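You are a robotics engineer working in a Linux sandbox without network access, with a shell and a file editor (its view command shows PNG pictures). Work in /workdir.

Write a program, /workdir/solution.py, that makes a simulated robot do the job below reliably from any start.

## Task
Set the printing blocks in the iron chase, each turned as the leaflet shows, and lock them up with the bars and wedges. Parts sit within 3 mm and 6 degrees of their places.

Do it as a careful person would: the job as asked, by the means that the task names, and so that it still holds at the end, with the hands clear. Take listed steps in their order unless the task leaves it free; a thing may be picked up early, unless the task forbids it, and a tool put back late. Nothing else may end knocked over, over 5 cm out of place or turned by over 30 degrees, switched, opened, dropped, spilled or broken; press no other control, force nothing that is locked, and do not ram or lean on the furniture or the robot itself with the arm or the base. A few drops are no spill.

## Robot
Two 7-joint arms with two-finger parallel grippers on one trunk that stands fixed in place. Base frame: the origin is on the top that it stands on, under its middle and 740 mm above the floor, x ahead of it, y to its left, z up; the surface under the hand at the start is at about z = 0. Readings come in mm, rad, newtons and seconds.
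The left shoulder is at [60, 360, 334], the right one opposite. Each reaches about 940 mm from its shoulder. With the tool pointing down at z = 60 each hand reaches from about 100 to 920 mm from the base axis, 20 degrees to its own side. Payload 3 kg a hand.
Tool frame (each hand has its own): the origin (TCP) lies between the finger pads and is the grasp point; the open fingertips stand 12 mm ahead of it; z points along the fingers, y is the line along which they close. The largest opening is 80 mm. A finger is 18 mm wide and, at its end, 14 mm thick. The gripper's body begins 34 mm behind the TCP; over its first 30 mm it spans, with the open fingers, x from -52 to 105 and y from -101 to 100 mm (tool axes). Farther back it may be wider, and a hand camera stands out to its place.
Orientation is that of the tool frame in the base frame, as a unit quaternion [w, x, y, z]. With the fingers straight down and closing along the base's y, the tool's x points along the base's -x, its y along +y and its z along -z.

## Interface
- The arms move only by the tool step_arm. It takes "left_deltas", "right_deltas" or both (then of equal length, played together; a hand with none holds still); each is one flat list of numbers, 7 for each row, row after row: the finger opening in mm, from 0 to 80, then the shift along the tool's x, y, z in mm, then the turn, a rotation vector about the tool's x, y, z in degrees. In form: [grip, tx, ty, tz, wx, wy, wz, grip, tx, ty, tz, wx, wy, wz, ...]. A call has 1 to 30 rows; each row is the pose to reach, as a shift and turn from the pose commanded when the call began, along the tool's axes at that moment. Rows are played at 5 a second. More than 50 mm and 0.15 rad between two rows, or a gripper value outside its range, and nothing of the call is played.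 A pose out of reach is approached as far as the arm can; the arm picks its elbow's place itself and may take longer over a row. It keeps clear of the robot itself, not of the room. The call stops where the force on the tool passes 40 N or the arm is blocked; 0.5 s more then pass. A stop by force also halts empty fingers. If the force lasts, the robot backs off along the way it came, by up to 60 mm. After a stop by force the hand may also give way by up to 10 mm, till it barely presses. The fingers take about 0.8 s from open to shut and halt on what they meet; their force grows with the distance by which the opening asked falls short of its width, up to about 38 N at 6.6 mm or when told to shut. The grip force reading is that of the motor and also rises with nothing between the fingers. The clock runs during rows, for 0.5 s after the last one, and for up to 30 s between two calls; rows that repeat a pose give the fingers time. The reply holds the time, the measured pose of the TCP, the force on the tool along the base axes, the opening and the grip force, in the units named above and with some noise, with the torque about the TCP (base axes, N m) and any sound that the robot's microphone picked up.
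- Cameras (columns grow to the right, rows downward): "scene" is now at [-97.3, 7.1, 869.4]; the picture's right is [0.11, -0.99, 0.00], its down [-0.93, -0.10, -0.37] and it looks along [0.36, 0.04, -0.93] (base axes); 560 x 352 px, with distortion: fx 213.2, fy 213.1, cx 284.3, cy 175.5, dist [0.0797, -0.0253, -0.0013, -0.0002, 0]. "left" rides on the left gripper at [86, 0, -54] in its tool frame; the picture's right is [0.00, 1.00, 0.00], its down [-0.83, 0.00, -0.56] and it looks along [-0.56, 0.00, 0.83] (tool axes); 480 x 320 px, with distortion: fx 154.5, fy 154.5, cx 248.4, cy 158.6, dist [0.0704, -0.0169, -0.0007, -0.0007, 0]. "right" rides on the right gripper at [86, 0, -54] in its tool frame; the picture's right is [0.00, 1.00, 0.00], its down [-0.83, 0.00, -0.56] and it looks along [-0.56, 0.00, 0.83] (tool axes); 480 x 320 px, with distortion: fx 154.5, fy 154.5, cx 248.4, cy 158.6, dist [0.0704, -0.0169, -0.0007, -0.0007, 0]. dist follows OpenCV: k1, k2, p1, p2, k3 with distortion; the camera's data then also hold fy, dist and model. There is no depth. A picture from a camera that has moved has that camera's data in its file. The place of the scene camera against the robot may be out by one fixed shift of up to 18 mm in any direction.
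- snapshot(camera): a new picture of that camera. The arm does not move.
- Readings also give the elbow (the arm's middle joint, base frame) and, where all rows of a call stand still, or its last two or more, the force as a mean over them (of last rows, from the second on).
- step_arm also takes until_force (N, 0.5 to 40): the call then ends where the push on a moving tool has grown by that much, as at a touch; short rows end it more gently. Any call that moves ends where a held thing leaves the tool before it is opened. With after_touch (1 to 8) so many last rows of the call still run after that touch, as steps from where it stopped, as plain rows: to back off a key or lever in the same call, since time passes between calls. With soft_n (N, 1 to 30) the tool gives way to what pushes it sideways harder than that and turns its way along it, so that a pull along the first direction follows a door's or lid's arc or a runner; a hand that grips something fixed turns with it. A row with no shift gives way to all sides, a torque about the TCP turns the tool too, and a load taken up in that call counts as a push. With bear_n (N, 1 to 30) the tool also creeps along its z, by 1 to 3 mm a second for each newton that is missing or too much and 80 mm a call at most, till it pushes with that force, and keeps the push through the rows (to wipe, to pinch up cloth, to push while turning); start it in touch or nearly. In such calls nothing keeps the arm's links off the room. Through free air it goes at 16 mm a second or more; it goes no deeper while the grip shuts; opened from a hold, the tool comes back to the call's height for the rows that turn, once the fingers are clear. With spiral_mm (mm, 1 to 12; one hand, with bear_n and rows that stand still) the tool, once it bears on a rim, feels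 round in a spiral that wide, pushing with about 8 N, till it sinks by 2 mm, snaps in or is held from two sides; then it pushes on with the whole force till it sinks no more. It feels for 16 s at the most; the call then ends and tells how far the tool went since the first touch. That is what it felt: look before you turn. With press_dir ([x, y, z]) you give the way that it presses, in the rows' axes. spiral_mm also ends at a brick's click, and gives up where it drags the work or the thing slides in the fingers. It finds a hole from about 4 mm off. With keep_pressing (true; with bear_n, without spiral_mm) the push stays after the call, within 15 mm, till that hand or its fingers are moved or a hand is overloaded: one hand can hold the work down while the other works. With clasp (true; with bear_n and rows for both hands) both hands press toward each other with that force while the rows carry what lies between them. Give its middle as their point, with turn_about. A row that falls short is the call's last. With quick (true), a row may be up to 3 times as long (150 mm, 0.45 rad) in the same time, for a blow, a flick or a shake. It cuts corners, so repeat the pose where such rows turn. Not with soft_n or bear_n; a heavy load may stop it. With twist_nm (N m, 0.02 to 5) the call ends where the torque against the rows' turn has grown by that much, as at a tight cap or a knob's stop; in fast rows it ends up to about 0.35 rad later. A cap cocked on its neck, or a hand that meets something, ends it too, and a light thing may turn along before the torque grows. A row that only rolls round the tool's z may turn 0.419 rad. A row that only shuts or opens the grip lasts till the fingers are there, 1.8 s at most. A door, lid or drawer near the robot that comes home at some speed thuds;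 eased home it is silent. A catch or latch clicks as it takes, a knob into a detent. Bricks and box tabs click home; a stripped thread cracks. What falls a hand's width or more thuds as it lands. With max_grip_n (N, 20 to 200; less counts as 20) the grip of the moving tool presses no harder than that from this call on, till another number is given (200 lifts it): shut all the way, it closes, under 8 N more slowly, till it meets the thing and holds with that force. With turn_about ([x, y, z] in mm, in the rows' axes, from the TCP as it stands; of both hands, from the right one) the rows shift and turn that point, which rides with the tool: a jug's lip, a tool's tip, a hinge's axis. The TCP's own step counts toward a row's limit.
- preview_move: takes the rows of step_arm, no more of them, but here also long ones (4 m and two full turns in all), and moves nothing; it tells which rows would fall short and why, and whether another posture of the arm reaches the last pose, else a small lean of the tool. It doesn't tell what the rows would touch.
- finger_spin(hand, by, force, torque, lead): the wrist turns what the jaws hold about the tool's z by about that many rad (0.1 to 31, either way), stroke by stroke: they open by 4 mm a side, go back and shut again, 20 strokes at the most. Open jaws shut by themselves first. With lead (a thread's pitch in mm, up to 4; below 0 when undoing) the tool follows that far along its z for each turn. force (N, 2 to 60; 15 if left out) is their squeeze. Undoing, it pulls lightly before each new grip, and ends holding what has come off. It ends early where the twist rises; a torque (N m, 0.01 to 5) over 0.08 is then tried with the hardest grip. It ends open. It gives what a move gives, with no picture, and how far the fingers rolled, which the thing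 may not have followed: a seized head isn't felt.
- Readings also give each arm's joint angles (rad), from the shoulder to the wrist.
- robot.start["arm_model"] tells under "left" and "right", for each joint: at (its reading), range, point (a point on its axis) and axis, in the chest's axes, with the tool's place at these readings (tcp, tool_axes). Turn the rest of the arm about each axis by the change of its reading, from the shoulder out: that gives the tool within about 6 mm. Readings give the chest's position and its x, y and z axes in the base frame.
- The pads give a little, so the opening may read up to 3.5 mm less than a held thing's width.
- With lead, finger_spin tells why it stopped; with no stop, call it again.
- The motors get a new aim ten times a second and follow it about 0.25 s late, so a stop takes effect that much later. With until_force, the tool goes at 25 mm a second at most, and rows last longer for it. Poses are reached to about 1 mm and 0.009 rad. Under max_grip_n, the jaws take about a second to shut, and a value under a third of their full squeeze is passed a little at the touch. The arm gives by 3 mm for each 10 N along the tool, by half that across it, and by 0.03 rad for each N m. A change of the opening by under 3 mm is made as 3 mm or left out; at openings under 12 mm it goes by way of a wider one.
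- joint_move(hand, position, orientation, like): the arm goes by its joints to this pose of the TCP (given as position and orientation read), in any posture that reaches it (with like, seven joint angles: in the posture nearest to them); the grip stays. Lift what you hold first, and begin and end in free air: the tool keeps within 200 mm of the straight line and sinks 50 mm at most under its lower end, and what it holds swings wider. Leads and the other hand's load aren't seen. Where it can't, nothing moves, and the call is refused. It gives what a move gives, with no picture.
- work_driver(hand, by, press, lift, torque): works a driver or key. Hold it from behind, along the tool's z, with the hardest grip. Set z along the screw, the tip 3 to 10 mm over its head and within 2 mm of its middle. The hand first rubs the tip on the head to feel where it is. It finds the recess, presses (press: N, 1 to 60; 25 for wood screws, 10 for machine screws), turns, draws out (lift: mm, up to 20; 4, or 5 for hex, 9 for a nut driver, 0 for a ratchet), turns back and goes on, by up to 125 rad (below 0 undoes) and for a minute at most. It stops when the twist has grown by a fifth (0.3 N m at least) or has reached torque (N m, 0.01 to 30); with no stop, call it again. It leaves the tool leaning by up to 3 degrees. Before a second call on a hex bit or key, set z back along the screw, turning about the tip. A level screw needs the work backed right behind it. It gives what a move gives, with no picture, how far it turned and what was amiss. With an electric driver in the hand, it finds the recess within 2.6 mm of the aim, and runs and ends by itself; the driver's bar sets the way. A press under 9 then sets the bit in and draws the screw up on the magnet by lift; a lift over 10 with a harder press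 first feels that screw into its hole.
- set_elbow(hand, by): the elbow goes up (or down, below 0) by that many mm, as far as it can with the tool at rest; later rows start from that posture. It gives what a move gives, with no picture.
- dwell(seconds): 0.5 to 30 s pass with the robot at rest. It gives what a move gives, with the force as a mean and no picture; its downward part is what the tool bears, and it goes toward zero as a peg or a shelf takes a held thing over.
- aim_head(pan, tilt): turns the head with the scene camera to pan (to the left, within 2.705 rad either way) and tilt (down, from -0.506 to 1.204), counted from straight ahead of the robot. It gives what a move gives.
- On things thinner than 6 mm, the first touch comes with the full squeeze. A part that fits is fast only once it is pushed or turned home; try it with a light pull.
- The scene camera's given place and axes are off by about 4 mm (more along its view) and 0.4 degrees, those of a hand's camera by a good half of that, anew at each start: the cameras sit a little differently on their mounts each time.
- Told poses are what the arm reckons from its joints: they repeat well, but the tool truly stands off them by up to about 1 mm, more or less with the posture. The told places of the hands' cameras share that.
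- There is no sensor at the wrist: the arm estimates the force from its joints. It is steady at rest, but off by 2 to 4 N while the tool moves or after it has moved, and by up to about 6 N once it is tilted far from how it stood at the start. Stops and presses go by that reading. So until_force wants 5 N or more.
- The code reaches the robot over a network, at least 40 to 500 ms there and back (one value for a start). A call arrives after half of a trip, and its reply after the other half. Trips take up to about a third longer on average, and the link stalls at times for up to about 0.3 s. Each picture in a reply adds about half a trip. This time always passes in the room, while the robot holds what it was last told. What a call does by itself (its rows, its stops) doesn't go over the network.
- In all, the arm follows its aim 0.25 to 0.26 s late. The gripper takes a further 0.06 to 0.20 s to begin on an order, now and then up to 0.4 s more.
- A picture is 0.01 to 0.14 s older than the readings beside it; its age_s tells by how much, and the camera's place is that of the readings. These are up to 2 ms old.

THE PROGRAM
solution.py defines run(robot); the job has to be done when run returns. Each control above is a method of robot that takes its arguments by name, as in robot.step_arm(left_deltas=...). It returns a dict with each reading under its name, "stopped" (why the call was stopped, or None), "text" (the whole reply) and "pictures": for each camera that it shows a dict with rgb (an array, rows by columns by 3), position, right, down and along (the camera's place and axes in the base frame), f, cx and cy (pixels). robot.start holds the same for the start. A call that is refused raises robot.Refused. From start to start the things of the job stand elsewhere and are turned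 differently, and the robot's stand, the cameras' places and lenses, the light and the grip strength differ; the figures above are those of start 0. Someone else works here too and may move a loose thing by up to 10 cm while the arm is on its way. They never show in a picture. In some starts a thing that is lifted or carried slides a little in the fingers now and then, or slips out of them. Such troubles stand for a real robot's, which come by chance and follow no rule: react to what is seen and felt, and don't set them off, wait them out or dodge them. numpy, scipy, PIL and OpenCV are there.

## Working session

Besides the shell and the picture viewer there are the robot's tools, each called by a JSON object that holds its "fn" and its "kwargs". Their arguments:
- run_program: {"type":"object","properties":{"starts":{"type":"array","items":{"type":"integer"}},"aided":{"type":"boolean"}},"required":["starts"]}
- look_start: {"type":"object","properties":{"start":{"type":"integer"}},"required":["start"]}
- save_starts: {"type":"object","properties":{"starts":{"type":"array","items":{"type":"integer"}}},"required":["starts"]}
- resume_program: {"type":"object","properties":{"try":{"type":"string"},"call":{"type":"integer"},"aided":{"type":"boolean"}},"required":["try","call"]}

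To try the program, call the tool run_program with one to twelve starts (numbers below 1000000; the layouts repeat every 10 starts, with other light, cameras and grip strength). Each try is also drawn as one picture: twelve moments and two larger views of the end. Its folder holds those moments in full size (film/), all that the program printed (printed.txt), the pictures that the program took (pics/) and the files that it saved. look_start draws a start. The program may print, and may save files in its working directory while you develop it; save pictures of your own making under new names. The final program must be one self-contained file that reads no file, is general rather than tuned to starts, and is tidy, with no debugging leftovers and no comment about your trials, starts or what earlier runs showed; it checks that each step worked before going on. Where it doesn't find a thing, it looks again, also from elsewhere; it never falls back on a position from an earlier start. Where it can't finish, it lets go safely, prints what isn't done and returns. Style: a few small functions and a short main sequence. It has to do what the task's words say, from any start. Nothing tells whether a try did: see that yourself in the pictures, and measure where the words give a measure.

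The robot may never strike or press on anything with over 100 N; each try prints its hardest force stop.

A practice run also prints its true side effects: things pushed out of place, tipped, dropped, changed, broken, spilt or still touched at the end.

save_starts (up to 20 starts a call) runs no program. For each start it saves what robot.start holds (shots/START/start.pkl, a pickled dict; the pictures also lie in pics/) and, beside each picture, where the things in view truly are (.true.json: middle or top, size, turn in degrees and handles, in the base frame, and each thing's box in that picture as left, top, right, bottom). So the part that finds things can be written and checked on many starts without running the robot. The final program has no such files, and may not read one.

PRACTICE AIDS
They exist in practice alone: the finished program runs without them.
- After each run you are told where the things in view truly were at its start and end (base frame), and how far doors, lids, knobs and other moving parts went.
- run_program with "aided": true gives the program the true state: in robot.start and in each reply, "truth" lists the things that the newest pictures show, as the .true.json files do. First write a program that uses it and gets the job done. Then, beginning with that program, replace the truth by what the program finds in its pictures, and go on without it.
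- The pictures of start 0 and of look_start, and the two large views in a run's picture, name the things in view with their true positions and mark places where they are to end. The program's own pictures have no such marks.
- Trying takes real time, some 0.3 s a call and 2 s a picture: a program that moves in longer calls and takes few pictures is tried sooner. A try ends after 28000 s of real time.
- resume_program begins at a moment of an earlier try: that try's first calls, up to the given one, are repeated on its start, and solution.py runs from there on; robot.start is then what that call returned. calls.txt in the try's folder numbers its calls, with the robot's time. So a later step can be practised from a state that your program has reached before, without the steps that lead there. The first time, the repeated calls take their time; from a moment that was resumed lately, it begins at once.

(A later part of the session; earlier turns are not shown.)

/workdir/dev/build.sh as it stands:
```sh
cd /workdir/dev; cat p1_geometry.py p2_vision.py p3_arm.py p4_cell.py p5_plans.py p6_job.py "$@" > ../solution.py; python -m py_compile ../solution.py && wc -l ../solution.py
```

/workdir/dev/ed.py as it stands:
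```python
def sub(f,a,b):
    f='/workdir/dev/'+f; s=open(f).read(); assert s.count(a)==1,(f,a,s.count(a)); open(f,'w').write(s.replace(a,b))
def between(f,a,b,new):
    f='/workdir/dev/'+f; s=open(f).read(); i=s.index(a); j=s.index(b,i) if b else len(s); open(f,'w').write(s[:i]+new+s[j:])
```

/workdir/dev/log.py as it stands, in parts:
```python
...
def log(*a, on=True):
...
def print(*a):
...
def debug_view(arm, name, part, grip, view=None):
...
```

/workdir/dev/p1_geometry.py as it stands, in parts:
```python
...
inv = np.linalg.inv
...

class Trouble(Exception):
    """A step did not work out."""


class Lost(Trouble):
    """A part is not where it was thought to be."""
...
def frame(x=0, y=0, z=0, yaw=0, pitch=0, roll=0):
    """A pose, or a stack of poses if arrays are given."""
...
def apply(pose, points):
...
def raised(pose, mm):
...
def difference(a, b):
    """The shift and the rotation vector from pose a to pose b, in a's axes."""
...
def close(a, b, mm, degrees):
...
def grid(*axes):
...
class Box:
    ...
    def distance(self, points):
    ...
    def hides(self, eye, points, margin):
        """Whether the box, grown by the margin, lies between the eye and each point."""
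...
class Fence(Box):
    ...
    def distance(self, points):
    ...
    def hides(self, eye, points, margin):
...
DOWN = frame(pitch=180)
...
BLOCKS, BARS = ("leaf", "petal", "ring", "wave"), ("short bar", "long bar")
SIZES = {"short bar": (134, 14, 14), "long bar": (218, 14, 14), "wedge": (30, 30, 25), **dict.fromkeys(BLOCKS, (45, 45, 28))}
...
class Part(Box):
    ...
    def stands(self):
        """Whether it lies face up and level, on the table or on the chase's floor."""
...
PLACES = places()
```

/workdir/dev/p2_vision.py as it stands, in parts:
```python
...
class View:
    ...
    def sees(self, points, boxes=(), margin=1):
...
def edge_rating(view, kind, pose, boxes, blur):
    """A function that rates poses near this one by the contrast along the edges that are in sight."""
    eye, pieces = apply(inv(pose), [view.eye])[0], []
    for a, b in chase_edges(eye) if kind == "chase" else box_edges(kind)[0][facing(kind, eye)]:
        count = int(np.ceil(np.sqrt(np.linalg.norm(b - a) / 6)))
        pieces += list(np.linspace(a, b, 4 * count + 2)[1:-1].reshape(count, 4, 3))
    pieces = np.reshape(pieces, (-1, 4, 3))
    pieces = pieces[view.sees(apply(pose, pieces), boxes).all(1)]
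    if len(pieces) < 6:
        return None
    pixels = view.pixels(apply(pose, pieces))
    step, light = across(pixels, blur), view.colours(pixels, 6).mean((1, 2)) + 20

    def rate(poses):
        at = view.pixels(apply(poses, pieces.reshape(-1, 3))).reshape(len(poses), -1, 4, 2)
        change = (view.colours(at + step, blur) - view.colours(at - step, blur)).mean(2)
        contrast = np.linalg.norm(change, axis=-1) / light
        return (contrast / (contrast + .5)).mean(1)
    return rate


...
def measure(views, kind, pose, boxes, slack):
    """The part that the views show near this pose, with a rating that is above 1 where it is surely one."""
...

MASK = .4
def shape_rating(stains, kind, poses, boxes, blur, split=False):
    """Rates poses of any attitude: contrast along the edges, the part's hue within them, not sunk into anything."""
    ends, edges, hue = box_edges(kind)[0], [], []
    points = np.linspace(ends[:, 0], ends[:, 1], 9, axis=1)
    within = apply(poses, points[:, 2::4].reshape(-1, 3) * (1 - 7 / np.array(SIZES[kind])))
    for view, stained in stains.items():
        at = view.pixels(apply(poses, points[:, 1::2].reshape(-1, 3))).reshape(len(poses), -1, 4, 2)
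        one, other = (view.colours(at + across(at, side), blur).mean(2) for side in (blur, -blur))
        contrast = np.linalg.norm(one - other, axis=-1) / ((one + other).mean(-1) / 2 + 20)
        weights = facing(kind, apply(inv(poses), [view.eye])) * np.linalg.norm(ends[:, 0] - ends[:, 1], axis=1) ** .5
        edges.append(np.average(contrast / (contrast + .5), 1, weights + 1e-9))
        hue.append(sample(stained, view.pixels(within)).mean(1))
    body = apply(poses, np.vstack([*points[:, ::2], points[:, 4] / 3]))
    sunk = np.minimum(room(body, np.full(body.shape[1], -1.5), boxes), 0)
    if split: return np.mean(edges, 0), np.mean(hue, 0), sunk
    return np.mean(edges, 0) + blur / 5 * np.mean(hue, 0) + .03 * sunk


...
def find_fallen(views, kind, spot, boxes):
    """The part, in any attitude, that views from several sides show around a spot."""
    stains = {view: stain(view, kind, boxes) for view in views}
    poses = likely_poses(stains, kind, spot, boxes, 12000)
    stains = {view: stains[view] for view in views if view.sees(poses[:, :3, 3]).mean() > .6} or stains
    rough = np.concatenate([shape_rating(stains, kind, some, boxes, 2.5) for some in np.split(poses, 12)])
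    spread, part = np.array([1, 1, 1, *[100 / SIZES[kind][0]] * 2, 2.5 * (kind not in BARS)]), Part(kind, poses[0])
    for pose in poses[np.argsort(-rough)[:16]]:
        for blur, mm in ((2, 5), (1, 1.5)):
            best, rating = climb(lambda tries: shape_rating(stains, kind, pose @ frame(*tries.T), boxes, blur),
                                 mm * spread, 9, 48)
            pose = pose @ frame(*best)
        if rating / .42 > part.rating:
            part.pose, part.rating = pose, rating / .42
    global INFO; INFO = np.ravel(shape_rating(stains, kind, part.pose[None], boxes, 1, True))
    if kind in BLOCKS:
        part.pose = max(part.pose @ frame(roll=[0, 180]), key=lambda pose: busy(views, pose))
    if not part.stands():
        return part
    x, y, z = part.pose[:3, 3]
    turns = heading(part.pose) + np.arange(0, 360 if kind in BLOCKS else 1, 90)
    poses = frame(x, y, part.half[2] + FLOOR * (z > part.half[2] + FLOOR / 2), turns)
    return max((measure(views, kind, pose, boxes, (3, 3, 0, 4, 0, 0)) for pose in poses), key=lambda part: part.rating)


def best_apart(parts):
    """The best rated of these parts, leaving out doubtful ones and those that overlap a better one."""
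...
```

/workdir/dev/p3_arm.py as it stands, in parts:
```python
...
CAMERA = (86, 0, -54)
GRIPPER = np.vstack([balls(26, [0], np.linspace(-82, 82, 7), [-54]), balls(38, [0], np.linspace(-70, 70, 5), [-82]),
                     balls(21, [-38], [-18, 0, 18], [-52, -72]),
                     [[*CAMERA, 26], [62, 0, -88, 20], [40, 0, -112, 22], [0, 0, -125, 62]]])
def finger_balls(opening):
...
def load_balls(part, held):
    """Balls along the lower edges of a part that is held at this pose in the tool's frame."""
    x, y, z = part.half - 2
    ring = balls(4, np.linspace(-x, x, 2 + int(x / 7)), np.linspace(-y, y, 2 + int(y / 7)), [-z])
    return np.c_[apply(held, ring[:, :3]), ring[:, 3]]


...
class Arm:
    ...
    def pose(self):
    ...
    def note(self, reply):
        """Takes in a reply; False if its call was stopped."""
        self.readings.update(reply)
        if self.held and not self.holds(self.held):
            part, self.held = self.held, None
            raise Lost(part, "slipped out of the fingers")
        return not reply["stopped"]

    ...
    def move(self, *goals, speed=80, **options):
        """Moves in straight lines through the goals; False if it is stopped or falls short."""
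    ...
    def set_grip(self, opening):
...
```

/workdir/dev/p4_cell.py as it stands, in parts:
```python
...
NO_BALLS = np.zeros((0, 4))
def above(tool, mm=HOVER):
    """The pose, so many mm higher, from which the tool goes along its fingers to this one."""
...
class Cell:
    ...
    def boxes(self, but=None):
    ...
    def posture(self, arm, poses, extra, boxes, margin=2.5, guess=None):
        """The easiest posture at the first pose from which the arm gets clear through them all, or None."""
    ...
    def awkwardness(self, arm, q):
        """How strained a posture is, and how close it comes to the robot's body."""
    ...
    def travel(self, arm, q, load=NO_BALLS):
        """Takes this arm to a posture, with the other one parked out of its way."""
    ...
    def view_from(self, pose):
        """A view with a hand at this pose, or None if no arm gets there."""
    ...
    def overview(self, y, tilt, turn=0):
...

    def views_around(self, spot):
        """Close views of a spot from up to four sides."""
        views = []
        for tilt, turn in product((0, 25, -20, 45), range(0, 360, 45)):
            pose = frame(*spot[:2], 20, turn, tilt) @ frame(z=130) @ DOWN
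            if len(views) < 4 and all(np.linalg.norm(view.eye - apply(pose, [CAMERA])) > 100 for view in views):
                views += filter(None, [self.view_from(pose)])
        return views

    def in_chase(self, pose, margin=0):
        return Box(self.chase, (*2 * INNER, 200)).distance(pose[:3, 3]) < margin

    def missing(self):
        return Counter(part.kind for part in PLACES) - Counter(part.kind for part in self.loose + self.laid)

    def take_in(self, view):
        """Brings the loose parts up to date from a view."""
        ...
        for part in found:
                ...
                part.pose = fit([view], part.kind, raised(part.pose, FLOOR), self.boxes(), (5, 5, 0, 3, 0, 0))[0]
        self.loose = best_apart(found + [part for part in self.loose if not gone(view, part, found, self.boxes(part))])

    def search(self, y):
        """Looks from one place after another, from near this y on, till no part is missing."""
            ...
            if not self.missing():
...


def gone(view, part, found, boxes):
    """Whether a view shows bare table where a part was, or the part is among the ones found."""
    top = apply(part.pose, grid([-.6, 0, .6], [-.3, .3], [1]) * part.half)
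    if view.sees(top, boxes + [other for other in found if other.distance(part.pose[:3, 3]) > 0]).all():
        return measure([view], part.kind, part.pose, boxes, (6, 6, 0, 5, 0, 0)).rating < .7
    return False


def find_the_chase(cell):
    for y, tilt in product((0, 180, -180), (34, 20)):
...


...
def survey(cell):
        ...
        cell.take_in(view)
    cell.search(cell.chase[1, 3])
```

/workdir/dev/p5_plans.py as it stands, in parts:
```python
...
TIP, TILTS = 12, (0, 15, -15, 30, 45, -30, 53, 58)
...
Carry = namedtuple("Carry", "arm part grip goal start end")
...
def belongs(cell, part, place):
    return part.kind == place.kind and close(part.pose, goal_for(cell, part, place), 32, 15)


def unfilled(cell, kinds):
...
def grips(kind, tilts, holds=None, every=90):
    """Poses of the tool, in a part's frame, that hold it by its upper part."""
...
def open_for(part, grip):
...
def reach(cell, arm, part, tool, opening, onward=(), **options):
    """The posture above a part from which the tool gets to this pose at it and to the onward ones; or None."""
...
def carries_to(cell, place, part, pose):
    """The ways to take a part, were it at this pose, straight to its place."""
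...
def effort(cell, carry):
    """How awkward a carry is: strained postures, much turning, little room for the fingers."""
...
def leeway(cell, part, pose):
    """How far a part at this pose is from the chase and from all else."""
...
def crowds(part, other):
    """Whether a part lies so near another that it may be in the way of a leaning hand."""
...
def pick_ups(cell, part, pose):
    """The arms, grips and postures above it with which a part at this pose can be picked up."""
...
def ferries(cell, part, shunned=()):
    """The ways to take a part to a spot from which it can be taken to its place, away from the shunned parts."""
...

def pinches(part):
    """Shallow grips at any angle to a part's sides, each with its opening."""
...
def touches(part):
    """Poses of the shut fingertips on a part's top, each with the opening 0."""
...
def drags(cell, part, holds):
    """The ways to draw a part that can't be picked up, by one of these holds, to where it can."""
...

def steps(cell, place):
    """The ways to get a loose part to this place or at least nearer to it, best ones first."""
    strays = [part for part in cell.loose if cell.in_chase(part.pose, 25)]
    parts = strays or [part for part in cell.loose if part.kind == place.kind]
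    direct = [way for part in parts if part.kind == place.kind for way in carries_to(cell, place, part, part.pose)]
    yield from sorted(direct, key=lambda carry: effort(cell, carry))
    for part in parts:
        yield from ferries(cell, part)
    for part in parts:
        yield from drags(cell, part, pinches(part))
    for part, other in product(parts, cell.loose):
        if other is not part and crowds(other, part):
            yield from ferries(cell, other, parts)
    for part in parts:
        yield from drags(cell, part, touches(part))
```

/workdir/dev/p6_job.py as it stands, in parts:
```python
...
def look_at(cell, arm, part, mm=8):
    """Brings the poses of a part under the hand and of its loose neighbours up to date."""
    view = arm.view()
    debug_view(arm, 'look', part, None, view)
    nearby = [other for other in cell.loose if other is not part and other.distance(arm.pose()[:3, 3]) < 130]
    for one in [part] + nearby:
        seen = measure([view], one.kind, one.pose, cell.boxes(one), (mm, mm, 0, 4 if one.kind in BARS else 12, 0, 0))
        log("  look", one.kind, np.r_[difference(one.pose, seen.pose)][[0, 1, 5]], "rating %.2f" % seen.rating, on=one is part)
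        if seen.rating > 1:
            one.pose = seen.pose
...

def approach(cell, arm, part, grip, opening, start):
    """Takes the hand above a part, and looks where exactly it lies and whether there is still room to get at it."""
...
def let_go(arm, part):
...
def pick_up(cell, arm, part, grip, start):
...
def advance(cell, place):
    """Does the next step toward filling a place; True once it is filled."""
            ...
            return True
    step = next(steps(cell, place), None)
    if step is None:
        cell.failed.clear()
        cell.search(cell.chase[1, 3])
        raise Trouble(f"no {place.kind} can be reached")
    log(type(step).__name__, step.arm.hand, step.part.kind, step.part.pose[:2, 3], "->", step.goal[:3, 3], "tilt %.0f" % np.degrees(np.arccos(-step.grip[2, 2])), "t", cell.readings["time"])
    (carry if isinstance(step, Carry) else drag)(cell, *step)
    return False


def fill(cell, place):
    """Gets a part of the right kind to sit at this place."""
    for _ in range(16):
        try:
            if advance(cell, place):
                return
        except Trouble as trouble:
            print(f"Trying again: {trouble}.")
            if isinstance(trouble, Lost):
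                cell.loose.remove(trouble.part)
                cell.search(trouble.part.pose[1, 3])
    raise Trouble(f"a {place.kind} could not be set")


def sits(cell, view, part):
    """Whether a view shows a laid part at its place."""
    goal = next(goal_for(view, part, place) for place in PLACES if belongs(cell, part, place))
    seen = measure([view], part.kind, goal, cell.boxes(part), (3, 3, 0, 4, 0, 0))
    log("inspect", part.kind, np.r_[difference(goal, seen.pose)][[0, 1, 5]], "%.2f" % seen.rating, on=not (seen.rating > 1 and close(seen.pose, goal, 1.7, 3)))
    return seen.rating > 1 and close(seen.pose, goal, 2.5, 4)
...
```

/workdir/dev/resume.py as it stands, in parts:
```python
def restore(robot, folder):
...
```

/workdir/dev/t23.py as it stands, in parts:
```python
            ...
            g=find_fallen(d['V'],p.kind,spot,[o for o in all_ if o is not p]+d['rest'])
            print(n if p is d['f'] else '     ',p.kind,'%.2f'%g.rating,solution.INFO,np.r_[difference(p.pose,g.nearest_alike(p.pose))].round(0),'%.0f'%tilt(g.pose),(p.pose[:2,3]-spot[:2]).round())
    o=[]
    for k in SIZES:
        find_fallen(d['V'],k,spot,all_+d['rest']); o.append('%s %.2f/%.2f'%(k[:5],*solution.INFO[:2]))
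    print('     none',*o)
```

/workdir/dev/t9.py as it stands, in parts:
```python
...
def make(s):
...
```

```bash
cd /workdir/dev; cat > /tmp/e.py <<'E'
from ed import *
sub('p2_vision.py',', MASK)',', .4)')
sub('p2_vision.py','MASK = .4\ndef shape_rating(stains, kind, poses, boxes, blur, split=False)','\ndef shape_rating(stains, kind, poses, boxes, blur)')
sub('p2_vision.py','''    if split: return np.mean(edges, 0), np.mean(hue, 0), sunk
    return np.mean(edges, 0) + blur / 5 * np.mean(hue, 0) + .03 * sunk''','''    return np.mean(edges, 0) * (np.mean(hue, 0) + .5) / .4 + .08 * sunk''')
sub('p2_vision.py','''        if rating / .42 > part.rating:
            part.pose, part.rating = pose, rating / .42
    global INFO; INFO = np.ravel(shape_rating(stains, kind, part.pose[None], boxes, 1, True))
''','''        if rating > part.rating:
            part.pose, part.rating = pose, rating
''')
sub('p3_arm.py','along the lower edges','along the edges')
sub('p3_arm.py','int(y / 7)), [-z])','int(y / 7)), [-z, z])')
sub('p3_arm.py','''            part, self.held = self.held, None
''','''            part, self.held = self.held, None
            part.pose = self.pose()
''')
sub('p4_cell.py','product((0, 25, -20, 45), range(0, 360, 45))','product((-12, 10, 30, 45), range(0, 360, 45))')
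between('p4_cell.py','    def search(self','def gone(','''    def refresh(self, views, parts, mm):
        """Brings the poses of standing parts up to date from close views; returns those that are not seen."""
        unseen = []
        for part in filter(Part.stands, parts):
            slack = (mm, mm, 0, 4 if part.kind in BARS else 12, 0, 0)
            seen = measure(views, part.kind, part.pose, self.boxes(part), slack)
            log("  look", part.kind, np.r_[difference(part.pose, seen.pose)][[0, 1, 5]], "rating %.2f" % seen.rating, on=part is parts[0])
            if seen.rating > 1:
                part.pose = seen.pose
            else:
                unseen.append(part)
        return unseen

    def near(self, point, but=None):
        return [part for part in self.loose if part is not but and part.distance(point) < 130]

    def look_closely(self, kind, spot):
        """Looks round a spot for a part in any attitude, and then round the part itself if it lies off to a side."""
        for _ in range(3):
            views = self.views_around(spot)
            if len(views) < 2:
                return
            self.refresh(views, self.near(np.r_[spot[:2], 0]), 12)
            part = find_fallen(views, kind, spot, self.boxes())
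            log("  closely", kind, len(views), spot[:2], "->", part.pose[:3, 3], "tilt %.0f" % np.degrees(np.arccos(part.pose[2, 2].clip(-1, 1))), "rating %.2f" % part.rating, "t", self.readings["time"])
            centred = np.linalg.norm(part.pose[:2, 3] - spot[:2]) < 50
            if part.rating > 1 and (centred or part.stands()):
                self.loose.append(part)
                return
            if centred or part.rating < .9:
                return
            spot = part.pose[:3, 3]

    def search(self, near):
        """Looks from one place after another, from near this point on, till no part is missing."""
        spots = [(self.chase[1, 3] + side, tilt, turn) for turn in (0, 35, -35)
                 for side in (0, 350, -350, 180, -180, 470, -470) for tilt in (34, 5)]
        for spot in sorted(spots, key=lambda spot: abs(spot[0] - near[1]) + 20 * abs(spot[2])):
            view = self.missing() and self.overview(*spot)
            if view:
                self.take_in(view)
        spots = grid([120, 270, 420], self.chase[1, 3] + np.arange(-450, 451, 180))
        for spot in sorted(spots, key=lambda spot: np.linalg.norm(spot - near[:2])):
            for kind in self.missing():
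                self.look_closely(kind, spot)

    def find_again(self, part):
        self.loose.remove(part)
        self.look_closely(part.kind, part.pose[:3, 3])
        self.search(part.pose[:3, 3])


''')
sub('p4_cell.py','''    if view.sees(top, boxes + [other for other in found if other.distance(part.pose[:3, 3]) > 0]).all():
''','''    others = [other for other in found if other.distance(part.pose[:3, 3]) > 0]
    if part.stands() and view.sees(top, boxes + others).all():
''')
sub('p4_cell.py','    cell.search(cell.chase[1, 3])','    cell.search(cell.chase[:3, 3])')
sub('p5_plans.py','return part.kind == place.kind and close(','return part.kind == place.kind and part.stands() and close(')
sub('p5_plans.py','def pinches(part):','''def headroom(tool):
    """How far the hand stays above the table; below 0 if it leans too far to come down along its fingers."""
    return (apply(tool, GRIPPER[:, :3])[:, 2] - GRIPPER[:, 3]).min() if tool[2, 2] < -.45 else -1


def rolls(part, angle):
    """Grips on a fallen part, each with a pose on the table that is rolled by this angle from face up; roomy ones first."""
    about_middle = frame(0, 0, 0, *grid(range(0, 360, 90), range(0, 360, 5)).T) @ DOWN @ frame(z=-.54 * part.half[1])
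    ways = []
    for grip, turn in product(grips(part.kind, TILTS) if part.kind in BARS else about_middle, {angle, -angle}):
        lie = frame()
        lie[:3, :3] = Rotation.from_rotvec(turn * grip[:3, 1], degrees=True).as_matrix()
        lie[2, 3] = np.abs(lie[2, :3]) @ part.half
        ways.append((min(headroom(part.pose @ grip), headroom(lie @ grip)), grip, lie))
    return [(grip, lie) for gap, grip, lie in sorted(ways, key=lambda way: -way[0]) if gap > 3]


def rightings(cell, part):
    """The ways to set a fallen part down on a roomy spot: face up, or else on its side, or else as it lies."""
    x, y, turn = grid(np.arange(200, 450, 40), cell.chase[1, 3] + np.arange(-400, 401, 40), range(0, 360, 45)).T
    spots = [(leeway(cell, part, raised(spot, part.half[2])), spot) for spot in frame(x, y, 0, turn)]
    spots.sort(key=lambda one: np.linalg.norm((one[1] - part.pose)[:2, 3]) - 6 * min(one[0], 90))
    for angle in (0,) if part.kind in BARS else (0, 15, 30, 90, 100, 110, 180):
        for (grip, lie), arm in product(rolls(part, angle), cell.arms):
            start = reach(cell, arm, part, part.pose @ grip, open_for(part, grip))
            if start is None or cell.awkwardness(arm, start) > 4:
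                continue
            for goal in [spot @ lie for gap, spot in spots if gap > 20]:
                end = reach(cell, arm, part, goal @ grip, open_for(part, grip))
                if end is not None and cell.awkwardness(arm, end) < 3:
                    yield Carry(arm, part, grip, goal, start, end)


def pinches(part):''')
between('p5_plans.py','def steps(',None,'''def steps(cell, place):
    """The ways to get a loose part to this place or at least nearer to it, best ones first. Strays come before all."""
    strays = [part for part in cell.loose if cell.in_chase(part.pose, 25) or not part.stands()]
    parts = strays or [part for part in cell.loose if part.kind == place.kind]
    standing = [part for part in parts if part.stands()]
    direct = [way for part in standing if part.kind == place.kind for way in carries_to(cell, place, part, part.pose)]
    yield from sorted(direct, key=lambda carry: effort(cell, carry))
    for part in parts:
        yield from ferries(cell, part) if part.stands() else rightings(cell, part)
    for part in standing:
        yield from drags(cell, part, pinches(part))
    for part, other in product(parts, filter(Part.stands, cell.loose)):
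        if other is not part and crowds(other, part):
            yield from ferries(cell, other, parts)
    for part in standing:
        yield from drags(cell, part, touches(part))
''')
between('p6_job.py','    view = arm.view()\n    debug_view','def approach','''    view = arm.view()
    debug_view(arm, 'look', part, None, view)
    if part in cell.refresh([view], [part] + cell.near(arm.pose()[:3, 3], part), mm):
        raise Lost(part, "is not where it was")


''')
between('p6_job.py','    step = next(steps','def sits','''    step = next(steps(cell, place), None)
    if step is None:
        cell.failed.clear()
        cell.search(cell.chase[:3, 3])
        step = next(steps(cell, place), None)
    if step is None:
        raise Stuck(f"no {place.kind} can be reached")
    log(type(step).__name__, step.arm.hand, step.part.kind, step.part.pose[:2, 3], "->", step.goal[:3, 3], "tilt %.0f %.0f roll %.0f" % tuple(np.degrees(np.arccos(np.clip([-(step.part.pose @ step.grip)[2, 2], -(step.goal @ step.grip)[2, 2], step.goal[2, 2]], -1, 1)))), "t", cell.readings["time"])
    fallen = not step.part.stands()
    (carry if isinstance(step, Carry) else drag)(cell, *step)
    if fallen:
        cell.find_again(step.part)
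    return False


def fill(cell, place):
    """Gets a part of the right kind to sit at this place."""
    for _ in range(16):
        try:
            if advance(cell, place):
                return
        except Trouble as trouble:
            print(f"Trying again: {trouble}.")
            if isinstance(trouble, Lost):
                cell.find_again(trouble.part)
    raise Stuck(f"a {place.kind} could not be set")


''')
sub('p6_job.py','''    except Trouble as trouble:
        print(f"Not done: {trouble}.''','''    except (Trouble, Stuck) as trouble:
        print(f"Not done: {trouble}.''')
sub('p1_geometry.py','class Trouble(Exception):','''class Stuck(Exception):
    """There is no way to go on."""


class Trouble(Exception):''')
sub('resume.py',"except Trouble as t","except (Trouble, Stuck) as t")
E
PYTHONPATH=. python /tmp/e.py; sh build.sh log.py; sed -i "s/,solution.INFO,/,/; s/find_fallen(d\['V'\],k,spot,all_+d\['rest'\]); o.append('%s %.2f\/%.2f'%(k\[:5\],\*solution.INFO\[:2\]))/o.append('%s %.2f'%(k[:5],find_fallen(d['V'],k,spot,all_+d['rest']).rating))/" t23.py; python t23.py 2>&1 | head -50; cat t9.py | head -40
```

```text
1547 ../solution.py
rim_wave wave 1.46 [ -0.  -0.  -0.  -1.   0. -90.] 27 [ 5. -8.]
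      ring 1.35 [ 2.  1.  0.  0.  0. -1.] 0 [-124. -124.]
     none short 0.32 long  0.39 wedge 0.69 leaf 0.35 petal 0.64 ring 0.61 wave 0.50
block_petal petal 1.66 [ -0.   0.  -0.  -0.  -0. 180.] 178 [12. 80.]
      petal 1.39 [ 1.  3.  0.  0.  0. -1.] 0 [  0. -31.]
      wedge 1.59 [-0. -1.  0.  0.  0. -3.] 0 [ 91. -90.]
     none short 0.43 long  0.35 wedge 0.55 leaf 0.52 petal 0.53 ring 0.54 wave 0.51
top_ring ring 1.01 [-0.  0.  0. -0.  0. -0.] 1 [-2. -1.]
      leaf 0.50 [-162.  -53.   24.   36.  -32.   -5.] 48 [-5.  2.]
     none short 0.70 long  0.59 wedge 1.21 leaf 0.46 petal 0.88 ring 0.88 wave 1.15
inrim_leaf leaf 1.61 [ 0.  0. -0.  0. -2. -0.] 15 [ -1. -15.]
      wave 1.24 [-1.  0.  0.  0.  0. -0.] 0 [111.  93.]
      wedge 1.69 [-2. -0.  0.  0.  0. -1.] 0 [123. -48.]
     none short 0.52 long  0.48 wedge 0.60 leaf 0.61 petal 0.53 ring 0.53 wave 0.41
block_wave wave 1.81 [ 0.  0. -0.  0.  1. 90.] 178 [-102.  -10.]
      wave 1.29 [-1. -0.  0.  0.  0. -1.] 0 [36.  5.]
      wave 1.24 [-2. -1.  0.  0.  0. -1.] 0 [ 70. 101.]
      leaf 1.60 [ 2. -1. -4. -5. -1.  0.] 19 [ -76. -103.]
      long bar 2.21 [ 2.  1.  0.  0.  0. -0.] 0 [-16.  78.]
     none short 0.69 long  0.69 wedge 0.92 leaf 0.51 petal 0.83 ring 0.82 wave 0.95
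flat_wedge wedge 1.58 [-0.  0. -0. -0.  0. -0.] 177 [34. 16.]
      wave 1.45 [  1.  -1.  -0.  -0.  -4. -89.] 24 [93. 41.]
      petal 1.70 [ 1.  0.  1. -3. -1. 90.] 179 [115. -50.]
      petal 1.35 [ 1. -1.  0.  0.  0. -1.] 0 [-51. 117.]
     none short 0.36 long  0.28 wedge 0.77 leaf 0.34 petal 0.49 ring 0.49 wave 0.55
rim_wedge wedge 1.67 [ 0. -0. -0.  0. -0. -0.] 178 [-45.  -3.]
      wave 1.12 [ 1. -1. -1. -2. -1. 89.] 177 [ 93. 106.]
      leaf 1.62 [ 1. -1. -2. -3.  3. -1.] 19 [119.  13.]
     none short 0.48 long  0.47 wedge 0.59 leaf 0.62 petal 0.53 ring 0.52 wave 0.44
# offline planning test with true part poses
import os,sys,pickle,time,glob; sys.path.insert(0,'/workdir/dev')
exec(''.join(open(f'/workdir/dev/{f}.py').read() for f in('p1_geometry','p2_vision','p3_arm','p4_cell','p5_plans','p6_job','log')))
from layouts import KIND
TURN={'leaf':0,'ring':0,'wave':90,'petal':-90}
CAL=pickle.load(open('/tmp/cal.pkl','rb')); LEAF=pickle.load(open('/tmp/leaf.pkl','rb'))
def D(s): return '/workdir/runs/'+('005_start0' if s==0 else f'006_start{s}')
class R:
    class Refused(Exception): pass
def make(s):
    r=R(); r.start=pickle.load(open(f'/workdir/shots/{s}/start.pkl','rb')); cell=Cell(r); cell.chase=CAL[s,'right'][1]
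    cell.fixed.append(Box(cell.chase @ frame(0, 760, 500), (2000, 100, 1000)))
    for a in cell.arms:
        a.chase=cell.chase
        def swing(q,a=a): cell.readings[a.hand+'_joint angles']=q.copy(); cell.n+=1; return True
        a.swing=swing; cell.readings[a.hand+'_joint angles']=a.chain.parked(cell.chase[:3,3])
    cell.n=0
    for side, (dx, dy) in product((-1, 1), np.eye(2)):
        middle, thick = side * (INNER + OUTER) / 2, OUTER - INNER
        size = (*np.where([dx, dy], thick, 2 * OUTER), RIM)
        cell.rim.append(Box(cell.chase @ frame(dx * middle[0], dy * middle[1], RIM / 2), size))
    cell.leaflets=[Box(*b) for b in LEAF[s]]; T=[]
    for n in ['mid0','mid1','left0','left1','right0','right1']:
        t=pickle.load(open(f'{D(s)}/view_{n}.pkl','rb'))['truth']
        for t in (t['things'] if isinstance(t,dict) else t):
            if t['name'] in KIND and not any(np.hypot(t['centre'][0]-u[1],t['centre'][1]-u[2])<5 for u in T): T.append((KIND[t['name']],*t['centre'][:2],t['yaw']))
    cell.loose=[Part(k,frame(x,y,SIZES[k][2]/2,yaw+TURN.get(k,0))) for k,x,y,yaw in T]
    if os.path.exists('/tmp/parts.pkl'): cell.loose=[Part(*p) for p in pickle.load(open('/tmp/parts.pkl','rb'))[s]]
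    return cell
if __name__=='__main__':
  for s in map(int,sys.argv[1]):
    cell=make(s); print('layout',s,len(cell.loose),dict(cell.missing())); T0=time.time(); out=''
    for place in places():
        for k in range(8):
            t0=time.time(); st=next(steps(cell,place),None); dt=time.time()-t0
            if st is None: print('  NONE',place.kind,[p.pose[:2,3] for p in cell.loose if p.kind==place.kind],'%.1f'%dt); break
            inside=Box(cell.chase,(*2*INNER,100)).distance(st.goal[:3,3])<0; a=st.arm; t0=time.time(); n0=cell.n
            try:
                cell.readings[a.hand+'_opening']=(open_for(st.part,st.grip) if isinstance(st,Carry) else st.opening); cell.travel(a,st.start)
                if isinstance(st,Carry): cell.readings[a.hand+'_opening']=SIZES[st.part.kind][1]; cell.travel(a,st.end,load_balls(st.part,inv(st.grip)))
```

```bash
cd /workdir/dev; cat > x3.py <<'E'

def clear_strays(cell):
    for _ in range(8):
        strays = [p for p in cell.loose if cell.in_chase(p.pose, 25) or not p.stands()]
        if not strays: return
        try: advance(cell, next(pl for pl in unfilled(cell, SIZES)[::-1] if pl.kind != strays[0].kind and not any(belongs(cell, p, pl) for p in cell.loose)))
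        except Trouble as t:
            print('trouble', t)
            if isinstance(t, Lost): cell.find_again(t.part)
    print('NOT CLEARED')

def run(robot):
    cell = restore(robot, '027_start14')
    part = min((p for p in cell.loose if p.kind == 'petal'), key=lambda p: np.hypot(*(p.pose[:2, 3] - (180, 361))))
    cell.arms[0].grip = 0
    part.pose = cell.arms[0].pose()
    cell.find_again(part)
    clear_strays(cell)
    fill(cell, unfilled(cell, BLOCKS)[0])
    cell.overview(200, 34)
E
sh build.sh log.py resume.py x3.py
```

```text
1603 ../solution.py
```

{"fn": "resume_program", "kwargs": {"try": "027_start14", "call": 216}}

```text
start 14: the program crashed; ended at 3259 s after 1172 calls; force stops 0; side effects: none; picture: runs/028_start14/film.png
truly, at the start (base frame, mm): green leaf block middle [461.0, 322.0, 14.0], turned -51.0 degrees; red petal block middle [470.0, 15.0, 14.0], turned -97.0 degrees; red petal block middle [180.0, 360.0, 14.0], turned 124.0 degrees; green leaf block middle [382.0, -223.0, 14.0], turned 176.0 degrees; purple ring block middle [150.0, -101.0, 14.0], turned 141.0 degrees; red petal block middle [242.0, 475.0, 14.0], turned 70.0 degrees; red petal block middle [91.0, 175.0, 14.0], turned -40.0 degrees; purple ring block middle [50.0, 546.0, 14.0], turned 93.0 degrees; blue wave block middle [302.0, 349.0, 14.0], turned -16.0 degrees; blue wave block middle [215.0, -189.0, 14.0], turned 1.0 degrees; blue wave block middle [469.0, -173.0, 14.0], turned -97.0 degrees; blue wave block middle [173.0, 279.0, 14.0], turned 104.0 degrees; short locking bar middle [384.0, -101.0, 7.0], turned -88.0 degrees; long locking bar middle [383.0, 502.0, 7.0], turned -81.0 degrees; brown wedge middle [464.0, 92.0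, 13.0], turned -152.0 degrees; brown wedge middle [456.0, 194.0, 13.0], turned 87.0 degrees
truly, at the end (base frame, mm): green leaf block middle [371.0, 142.0, 20.0], turned 0.0 degrees; red petal block middle [372.0, 232.0, 20.0], turned -90.0 degrees; red petal block middle [183.0, 431.0, 14.0], turned -33.0 degrees; green leaf block middle [371.0, 277.0, 20.0], turned 180.0 degrees; purple ring block middle [326.0, 277.0, 20.0], turned 180.0 degrees; red petal block middle [326.0, 231.0, 20.0], turned 0.0 degrees; red petal block middle [371.0, 187.0, 20.0], turned 180.0 degrees; purple ring block middle [50.0, 546.0, 14.0], turned 93.0 degrees; blue wave block middle [340.0, 365.0, 14.0], turned 0.0 degrees; blue wave block middle [215.0, -189.0, 14.0], turned 1.0 degrees; blue wave block middle [469.0, -173.0, 14.0], turned -97.0 degrees; blue wave block middle [173.0, 279.0, 14.0], turned 104.0 degrees; short locking bar middle [384.0, -101.0, 7.0], turned -88.0 degrees; long locking bar middle [383.0, 502.0, 7.0], turned -81.0 degrees; brown wedge middle [464.0, 92.0, 13.0], turned -152.0 degrees; brown wedge middle [456.0, 194.0, 13.0], turned 87.0 degrees
state state_00358.6_06.pkl now 379.6
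Trying again: a petal slipped out of the fingers.
Traceback (most recent call last):
  File "solution.py", line 1602, in run
    fill(cell, unfilled(cell, BLOCKS)[0])
    ~~~~^^^^^^^^^^^^^^^^^^^^^^^^^^^^^^^^^
  File "solution.py", line 1547, in fill
    return _fill(cell, place)
  File "solution.py", line 1472, in fill
    if advance(cell, place):
       ~~~~~~~^^^^^^^^^^^^^
  File "solution.py", line 1459, in advance
    raise Stuck(f"no {place.kind} can be reached")
<run_path>.Stuck: no petal can be reached
```

```bash
cd /workdir; cut -c1-140 runs/028_start14/log.txt | head -48; ls runs/028_start14/pics | wc -l
```

```text
state state_00358.6_06.pkl now 379.6
  look long bar [-0.8  0.4  0. ] rating 2.17
  closely petal 3 [333.7 473.7] -> [301.8 428.1  13.4] tilt 179 rating 2.11 t 394.3
  look long bar [ 1.4 -0.2  0.1] rating 2.05
  closely petal 3 [301.8 428.1] -> [302.3 429.1  13.8] tilt 177 rating 1.84 t 421.0
Carry left petal [302.3 429.1] -> [240.  550.   24.6] tilt 26 55 roll 100 t 421.0
  lower [-0.3  0.6 -0.1 -0.2  0.3  0. ] None
  grip 44.4 38.4
  lower [-0.2 -0.3 -0.5  0.   0.   0.1] None
  look long bar [-0.6  0.  -0.1] rating 1.85
  closely petal 3 [240. 550.] -> [242.9 545.6  22.8] tilt 89 rating 1.74 t 465.9
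Carry left petal [242.9 545.6] -> [240.  550.   19.3] tilt 49 25 roll 15 t 465.9
  lower [-0.   0.  -1.  -0.1 -0.1 -0. ] None
  grip 45.1 38.9
  lower [-0.9 -0.3 -0.2 -0.5 -0.1  0. ] None
  look long bar [ 0.  0. -0.] rating 1.90
  closely petal 3 [240. 550.] -> [240.  545.9  14. ] tilt 0 rating 1.37 t 502.8
Carry left petal [240.  545.9] -> [445. 540.  14.] tilt 30 30 roll 0 t 502.8
  look petal [ 0.1 -0.2  0.3] rating 1.28
  lower [-0.8 -0.6 -0.6 -0.2 -0.4 -0. ] None
  grip 44.2 39.2
Trying again: a petal slipped out of the fingers.
  look long bar [-1.   0.2  0.1] rating 2.12
  closely petal 4 [296.6 577.8] -> [184.5 430.1  15. ] tilt 178 rating 1.73 t 543.4
  look long bar [ 0.5 -0.8 -0. ] rating 1.96
  closely petal 4 [270. 640.] -> [370.8 582.8  30.2] tilt 101 rating 0.30 t 812.9
  look long bar [-0.   0.1  0. ] rating 1.97
  closely wave 4 [270. 640.] -> [350.3 589.3  31.1] tilt 54 rating 0.29 t 834.5
  look long bar [0.4 0.6 0.4] rating 2.12
  closely petal 4 [420. 640.] -> [526.  528.2  52.4] tilt 66 rating 0.48 t 855.5
  look long bar [-0.1  0.2 -0.1] rating 2.13
  closely wave 4 [420. 640.] -> [528.  535.1  49. ] tilt 55 rating 0.73 t 874.3
  look long bar [-0.   0.2 -0.3] rating 2.15
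  closely petal 4 [420. 460.] -> [538.3 379.1  69.3] tilt 25 rating 0.84 t 894.5
  look long bar [ 0.3 -0.2 -0. ] rating 2.16
  closely wave 4 [420. 460.] -> [539.4 395.8  63.6] tilt 73 rating 0.99 t 914.7
  closely wave 2 [539.4 395.8] -> [539.9 400.3  63.9] tilt 63 rating 0.73 t 924.4
  look ring [ 0.7  1.1 -0.4] rating 1.30
  closely petal 3 [120. 640.] -> [ 53.  549.3  43. ] tilt 4 rating 0.69 t 939.8
  look ring [0.  0.2 1.2] rating 1.35
  closely wave 3 [120. 640.] -> [ 50.6 561.1  36.4] tilt 13 rating 0.72 t 953.1
  look ring [-0.3  0.2 -0.6] rating 1.39
  closely petal 2 [120. 460.] -> [183.9 429.4  12.9] tilt 178 rating 1.71 t 960.3
  look ring [ 0.  -0.3  0.2] rating 1.38
  closely wave 2 [120. 460.] -> [178.4 298.5  33.4] tilt 77 rating 1.30 t 971.9
  look wave [ 1.7 -0.8 -0.5] rating 1.39
  closely wave 2 [178.4 298.5] -> [180.  281.5  24.5] tilt 85 rating 1.39 t 986.7
  look wave [ 0.6 -0.   0.1] rating 1.32
936
```

```bash
cd /workdir; grep -v "  look " runs/028_start14/log.txt | sed -n '34,60p' | cut -c1-130; awk '$2>500 && $2<535' runs/028_start14/calls.txt | tr '\n' ';'; echo; grep -n -B4 -A1 slipped runs/02[57]_*/log.txt | grep -E "Carry" | cut -c1-150 | tr -s ' '
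```

```text
  closely petal 4 [270. 100.] -> [347.5 182.4  51.8] tilt 14 rating 0.60 t 1082.0
  closely petal 4 [420. 100.] -> [376.1 207.1  51. ] tilt 3 rating 0.64 t 1108.3
  closely petal 4 [120. 100.] -> [184.3 252.4  50.1] tilt 55 rating 0.55 t 1133.9
  closely petal 4 [270. -80.] -> [ 217.  -174.7   33.4] tilt 21 rating 0.43 t 1161.0
  closely petal 4 [420. -80.] -> [541.3 -17.8  63.4] tilt 52 rating 0.64 t 1181.9
  closely petal 4 [120. -80.] -> [ 198.2 -179.6   35.4] tilt 39 rating 0.36 t 1199.5
  closely petal 4 [ 270. -260.] -> [ 216.8 -197.8   35.4] tilt 24 rating 0.43 t 1218.8
  closely petal 4 [ 420. -260.] -> [ 461.1 -176.    35.1] tilt 27 rating 0.38 t 1241.7
  closely petal 2 [ 120. -260.] -> [ 206.8 -421.6   38.9] tilt 48 rating 0.65 t 1254.6
Carry right wave [302.1 348.1] -> [340. 365.  14.] tilt 15 15 roll 0 t 1254.6
  lower [ 0.1 -0.2 -0.1  0.2 -0.1 -0.1] None
  grip 44.2 38.7
  lower [ 0.5 -0.1  0.  -0.1  0.2 -0.2] None
  closely petal 4 [270. 280.] -> [189.3 433.4  14. ] tilt 0 rating 0.20 t 1572.6
  closely petal 4 [270. 100.] -> [350.2 195.   50.8] tilt 7 rating 0.56 t 1604.5
  closely petal 4 [420. 280.] -> [373.6 226.3  48.5] tilt 4 rating 0.62 t 1631.4
  closely petal 4 [420. 100.] -> [376.  206.7  51.6] tilt 3 rating 0.66 t 1655.6
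  closely petal 4 [120. 100.] -> [183.5 240.   52.5] tilt 28 rating 0.38 t 1680.9
  closely petal 2 [120. 280.] -> [185.5 432.5  13.1] tilt 178 rating 1.67 t 1695.5
  closely petal 4 [270. -80.] -> [ 215.5 -182.6   42.5] tilt 25 rating 0.39 t 1726.3
  closely petal 4 [420. -80.] -> [533.  -17.7  54.2] tilt 55 rating 0.65 t 1752.5
  closely petal 4 [420. 460.] -> [539.9 401.5  54.5] tilt 64 rating 0.70 t 1772.7
  closely petal 4 [120. -80.] -> [ 200.7 -179.4   35.2] tilt 42 rating 0.36 t 1789.2
  closely petal 2 [120. 460.] -> [184.2 429.5  13.8] tilt 178 rating 1.70 t 1797.6
  closely petal 4 [ 270. -260.] -> [ 196.1 -424.7   43.7] tilt 133 rating 0.42 t 1823.3
  closely petal 4 [270. 640.] -> [200.8 484.2  40.8] tilt 140 rating 0.58 t 1851.1
  closely petal 4 [ 420. -260.] -> [ 460.8 -175.5   35.1] tilt 26 rating 0.38 t 1874.2
270 502.8 s joint_move;271 502.9 s snapshot;272 509.4 s step_arm;273 513.8 s joint_move;274 513.9 s snapshot;275 514.8 s step_arm;276 517.6 s step_arm;277 519.5 s step_arm;278 521.1 s step_arm;279 525.5 s joint_move;280 530.0 s joint_move;281 530.0 s snapshot;
runs/027_start11/log.txt-44-Carry right leaf [235. 265.4] -> [366.2 25.1 20. ] tilt 0 t 219.4
runs/027_start11/log.txt-49-Carry right leaf [255.2 268.1] -> [353.7 37.6 20. ] tilt 0 t 235.8
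runs/027_start11/log.txt-92-Carry right petal [305. 370.4] -> [308.5 82.4 20. ] tilt 0 t 364.8
runs/027_start11/log.txt-97-Carry right petal [315.9 280.3] -> [308.5 82.4 20. ] tilt 0 t 392.7
runs/027_start13/log.txt-21-Carry right petal [273.2 -56. ] -> [365.1 214.1 20. ] tilt 0 t 161.5
runs/027_start13/log.txt-26-Carry right petal [260.6 -53.4] -> [365.1 214.1 20. ] tilt 0 t 180.1
runs/027_start13/log.txt-167-Carry left wave [380.7 493.3] -> [235. 14.7 14. ] tilt 15 t 711.5
runs/027_start13/log.txt-172-Carry left wave [378. 572.1] -> [235. 14.7 14. ] tilt 0 t 735.4
runs/027_start13/log.txt-177-Carry right wave [235. 14.7] -> [275. 169.3 20. ] tilt 0 t 771.4
runs/027_start13/log.txt-182-Carry right wave [226.9 10.4] -> [275. 169.3 20. ] tilt 0 t 794.8
runs/027_start14/log.txt-84-Carry left petal [180.7 361.1] -> [445. 575. 14.] tilt 53 t 358.6
runs/027_start17/log.txt-60-Carry left petal [103. -67.3] -> [130. 164.1 14. ] tilt 45 t 278.0
runs/027_start17/log.txt-65-Carry left petal [114. -71.] -> [130. 129.1 14. ] tilt 30 t 297.3
```

```bash
cd /workdir/dev; ls /tmp/*.pkl; cat > /tmp/e.py <<'E'
from ed import *
between('p4_cell.py','    def views_around','    def in_chase','''    def views_around(self, spot):
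        """Close views of a spot from up to four sides."""
        views, sights = [], []
        leans = product((0, 30, -30), (-12, 10, 30, 50, -35), (130, 220), range(0, 360, 45))
        for roll, tilt, distance, turn in leans:
            pose = frame(*spot[:2], 20, turn, tilt, roll) @ frame(z=distance) @ DOWN
            sight = apply(pose, [CAMERA])[0] - (*spot[:2], 20)
            sight /= np.linalg.norm(sight)
            if len(views) < 4 and sight[2] > .6 and all(sight @ other < .82 for other in sights):
                view = self.view_from(pose)
                if view and view.sees(np.r_[spot[:2], 20], self.fixed):
                    views.append(view)
                    sights.append(sight)
        return views

''')
sub('p4_cell.py','''        self.loose = best_apart(found + [part for part in self.loose if not gone(view, part, found, self.boxes(part))])
''','''        self.loose = best_apart(found + self.loose)
        for part in list(self.loose):
            if self.surplus()[part.kind] > 0 and part not in found and gone(view, part, self.boxes(part)):
                self.loose.remove(part)
''')
sub('p4_cell.py','''    def missing(self):
        return Counter(part.kind for part in PLACES) - Counter(part.kind for part in self.loose + self.laid)
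''','''    def surplus(self):
        count = Counter(part.kind for part in self.loose + self.laid)
        count.subtract(place.kind for place in PLACES)
        return count

    def missing(self):
        return list(-self.surplus())
''')
between('p4_cell.py','def gone(','def find_the_chase','''def gone(view, part, boxes):
    """Whether a view shows bare table where a part was."""
    top = apply(part.pose, grid([-.6, 0, .6], [-.3, .3], [1]) * part.half)
    return view.sees(top, boxes).all() and measure([view], part.kind, part.pose, boxes, (6, 6, 0, 5, 0, 0)).rating < .7


''')
sub('p4_cell.py','''            if len(views) < 2:
                return''','''            if len(views) < 3:
                return''')
sub('p4_cell.py','''            if part.rating > 1 and (centred or part.stands()):''','''            if part.rating > (1 if centred or part.stands() else 1.5):''')
sub('p4_cell.py','''        self.look_closely(part.kind, part.pose[:3, 3])
''','''        if part.kind in self.missing():
            self.look_closely(part.kind, part.pose[:3, 3])
''')
E
PYTHONPATH=. python /tmp/e.py; cat > t24.py <<'E'
import t9; from t9 import *
class V:
    def __init__(s,e): s.eye=e
    def sees(s,p,boxes): return not any(b.hides(s.eye,p[None],1)[0] for b in boxes)
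for s in map(int,sys.argv[1]):
    cell=make(s); print('layout',s,cell.chase[1,3].round())
    def vf(pose):
        for arm in cell.arms:
            if cell.posture(arm,[pose],finger_balls(80),cell.boxes()) is not None: return V(apply(pose,[CAMERA])[0])
    cell.view_from=vf
    for x in (500,400,300,200,100,20):
        t=time.time(); print(x,[len(cell.views_around(np.array([x,y,0.]))) for y in cell.chase[1,3]+np.arange(450,-451,-75)],'%.0fs'%(time.time()-t))
E
timeout 560 python t24.py 4
```

```text
/tmp/best.pkl
/tmp/cal.pkl
/tmp/found.pkl
/tmp/leaf.pkl
/tmp/parts.pkl
layout 4 189.0
500 [4, 4, 4, 4, 4, 4, 4, 4, 4, 4, 4, 4, 4] 1s
400 [4, 4, 4, 4, 4, 4, 4, 4, 4, 4, 4, 4, 4] 1s
300 [4, 4, 4, 4, 4, 4, 4, 4, 4, 4, 4, 4, 4] 1s
200 [4, 4, 4, 4, 4, 4, 4, 4, 4, 4, 4, 4, 4] 1s
100 [4, 4, 4, 0, 0, 4, 4, 4, 4, 4, 4, 4, 3] 3s
20 [4, 4, 4, 0, 0, 0, 4, 4, 0, 0, 4, 4, 4] 7s
```

```bash
cd /workdir/dev; cat > /tmp/e.py <<'E'
from ed import *
between('p4_cell.py','    def views_around','    def in_chase','''    def views_around(self, spot):
        """Close views of a spot from up to four sides."""
        views, sights, spot = [], [], np.array([*spot[:2], 20])
        for roll, tilt, mm, turn in product((0, 30, -30), (-12, 10, 30, 50, -35), (130, 220), range(0, 360, 45)):
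            pose = frame(*spot, turn, tilt, roll) @ frame(z=mm) @ DOWN
            eye = apply(pose, [CAMERA])[0]
            sight = (eye - spot) / np.linalg.norm(eye - spot)
            wanted = len(views) < 4 and sight[2] > .6 and all(sight @ other < .82 for other in sights)
            view = wanted and not any(box.hides(eye, [spot], 3) for box in self.fixed) and self.view_from(pose)
            if view:
                views.append(view)
                sights.append(sight)
        return views

''')
E
PYTHONPATH=. python /tmp/e.py; cat > x4.py <<'E'

def clear_strays(cell):
    for _ in range(8):
        strays = [p for p in cell.loose if cell.in_chase(p.pose, 25) or not p.stands()]
        if not strays: return
        try: advance(cell, next(pl for pl in unfilled(cell, SIZES)[::-1] if pl.kind != strays[0].kind and not any(belongs(cell, p, pl) for p in cell.loose)))
        except Trouble as t:
            print('trouble', t)
            if isinstance(t, Lost): cell.find_again(t.part)
    print('NOT CLEARED')

_ff = find_fallen; NF = [0]
def find_fallen(views, kind, spot, boxes):
    part = _ff(views, kind, spot, boxes); NF[0] += 1
    pickle.dump(dict(views=[(v.lens, v.tool, 0, next(a.mount for a in CELL[0].arms if a.chase is v.chase), v.chase) for v in views], kind=kind, truth=part.pose, spot=spot,
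                     parts=[(p.kind, p.pose) for p in boxes if isinstance(p, Part)], chase=CELL[0].chase), open('fall_%02d.pkl' % NF[0], 'wb'))
    return part
CELL = []

def drop(cell, part, goal, name):
    log('=== ', name)
    for arm, grip, start in pick_ups(cell, part, part.pose):
        for turn in (0, 90, 180, 270):
            g = goal @ frame(yaw=turn if part.kind not in BARS else 2 * turn)
            end = cell.posture(arm, [above(g @ grip), g @ grip], NO_BALLS, cell.boxes(part))
            if end is not None: break
        else: continue
        break
    else:
        print('cannot', name); return
    try:
        pick_up(cell, arm, part, grip, start)
        cell.travel(arm, end, load_balls(part, inv(grip)))
        arm.move(g @ grip)
        let_go(arm, part)
        arm.set_grip(0)
        part.pose = g
    except Lost as t: print(name, t)
    cell.find_again(part)
    clear_strays(cell)
E
cat > x4a.py <<'E'

def run(robot):
    cell = restore(robot, '025_start8'); CELL.append(cell)
    def near(kind, x, y): return min((p for p in cell.loose if p.kind == kind), key=lambda p: np.hypot(*(p.pose[:2, 3] - (x, y))))
    c = cell.chase
    todo = [(('wave', 437, -150), c @ frame(-20, -140, 46, 10), 'rim_wave'),
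            (('wedge', 440, 240), frame(200, 0, 62, 20), 'flat_wedge'),
            (('ring', 164, -74), near('leaf', 264, -286).pose @ frame(5, -3, 36, 40), 'top_ring'),
            (('leaf', 312, 390), c @ frame(10, 98, 50, 0), 'inrim_leaf'),
            (('short bar', 521, -235), c @ frame(-130, -20, 45, 10), 'rim_short'),
            (('long bar', 374, 454), c @ frame(60, -20, 60, 35), 'rim_long'),
            (('wedge', 395, -220), c @ frame(-110, 70, 62, 0), 'rim_wedge'),
            (('petal', 441, -8), c @ frame(-60, -98, 90, 25, 20), 'high_petal')]
    for key, goal, name in todo:
        try: drop(cell, near(*key), goal, name)
        except (Trouble, Stuck) as e: print(name, e)
    cell.overview(100, 34)
E
sh build.sh log.py resume.py x4.py x4a.py
```

```text
1651 ../solution.py
```

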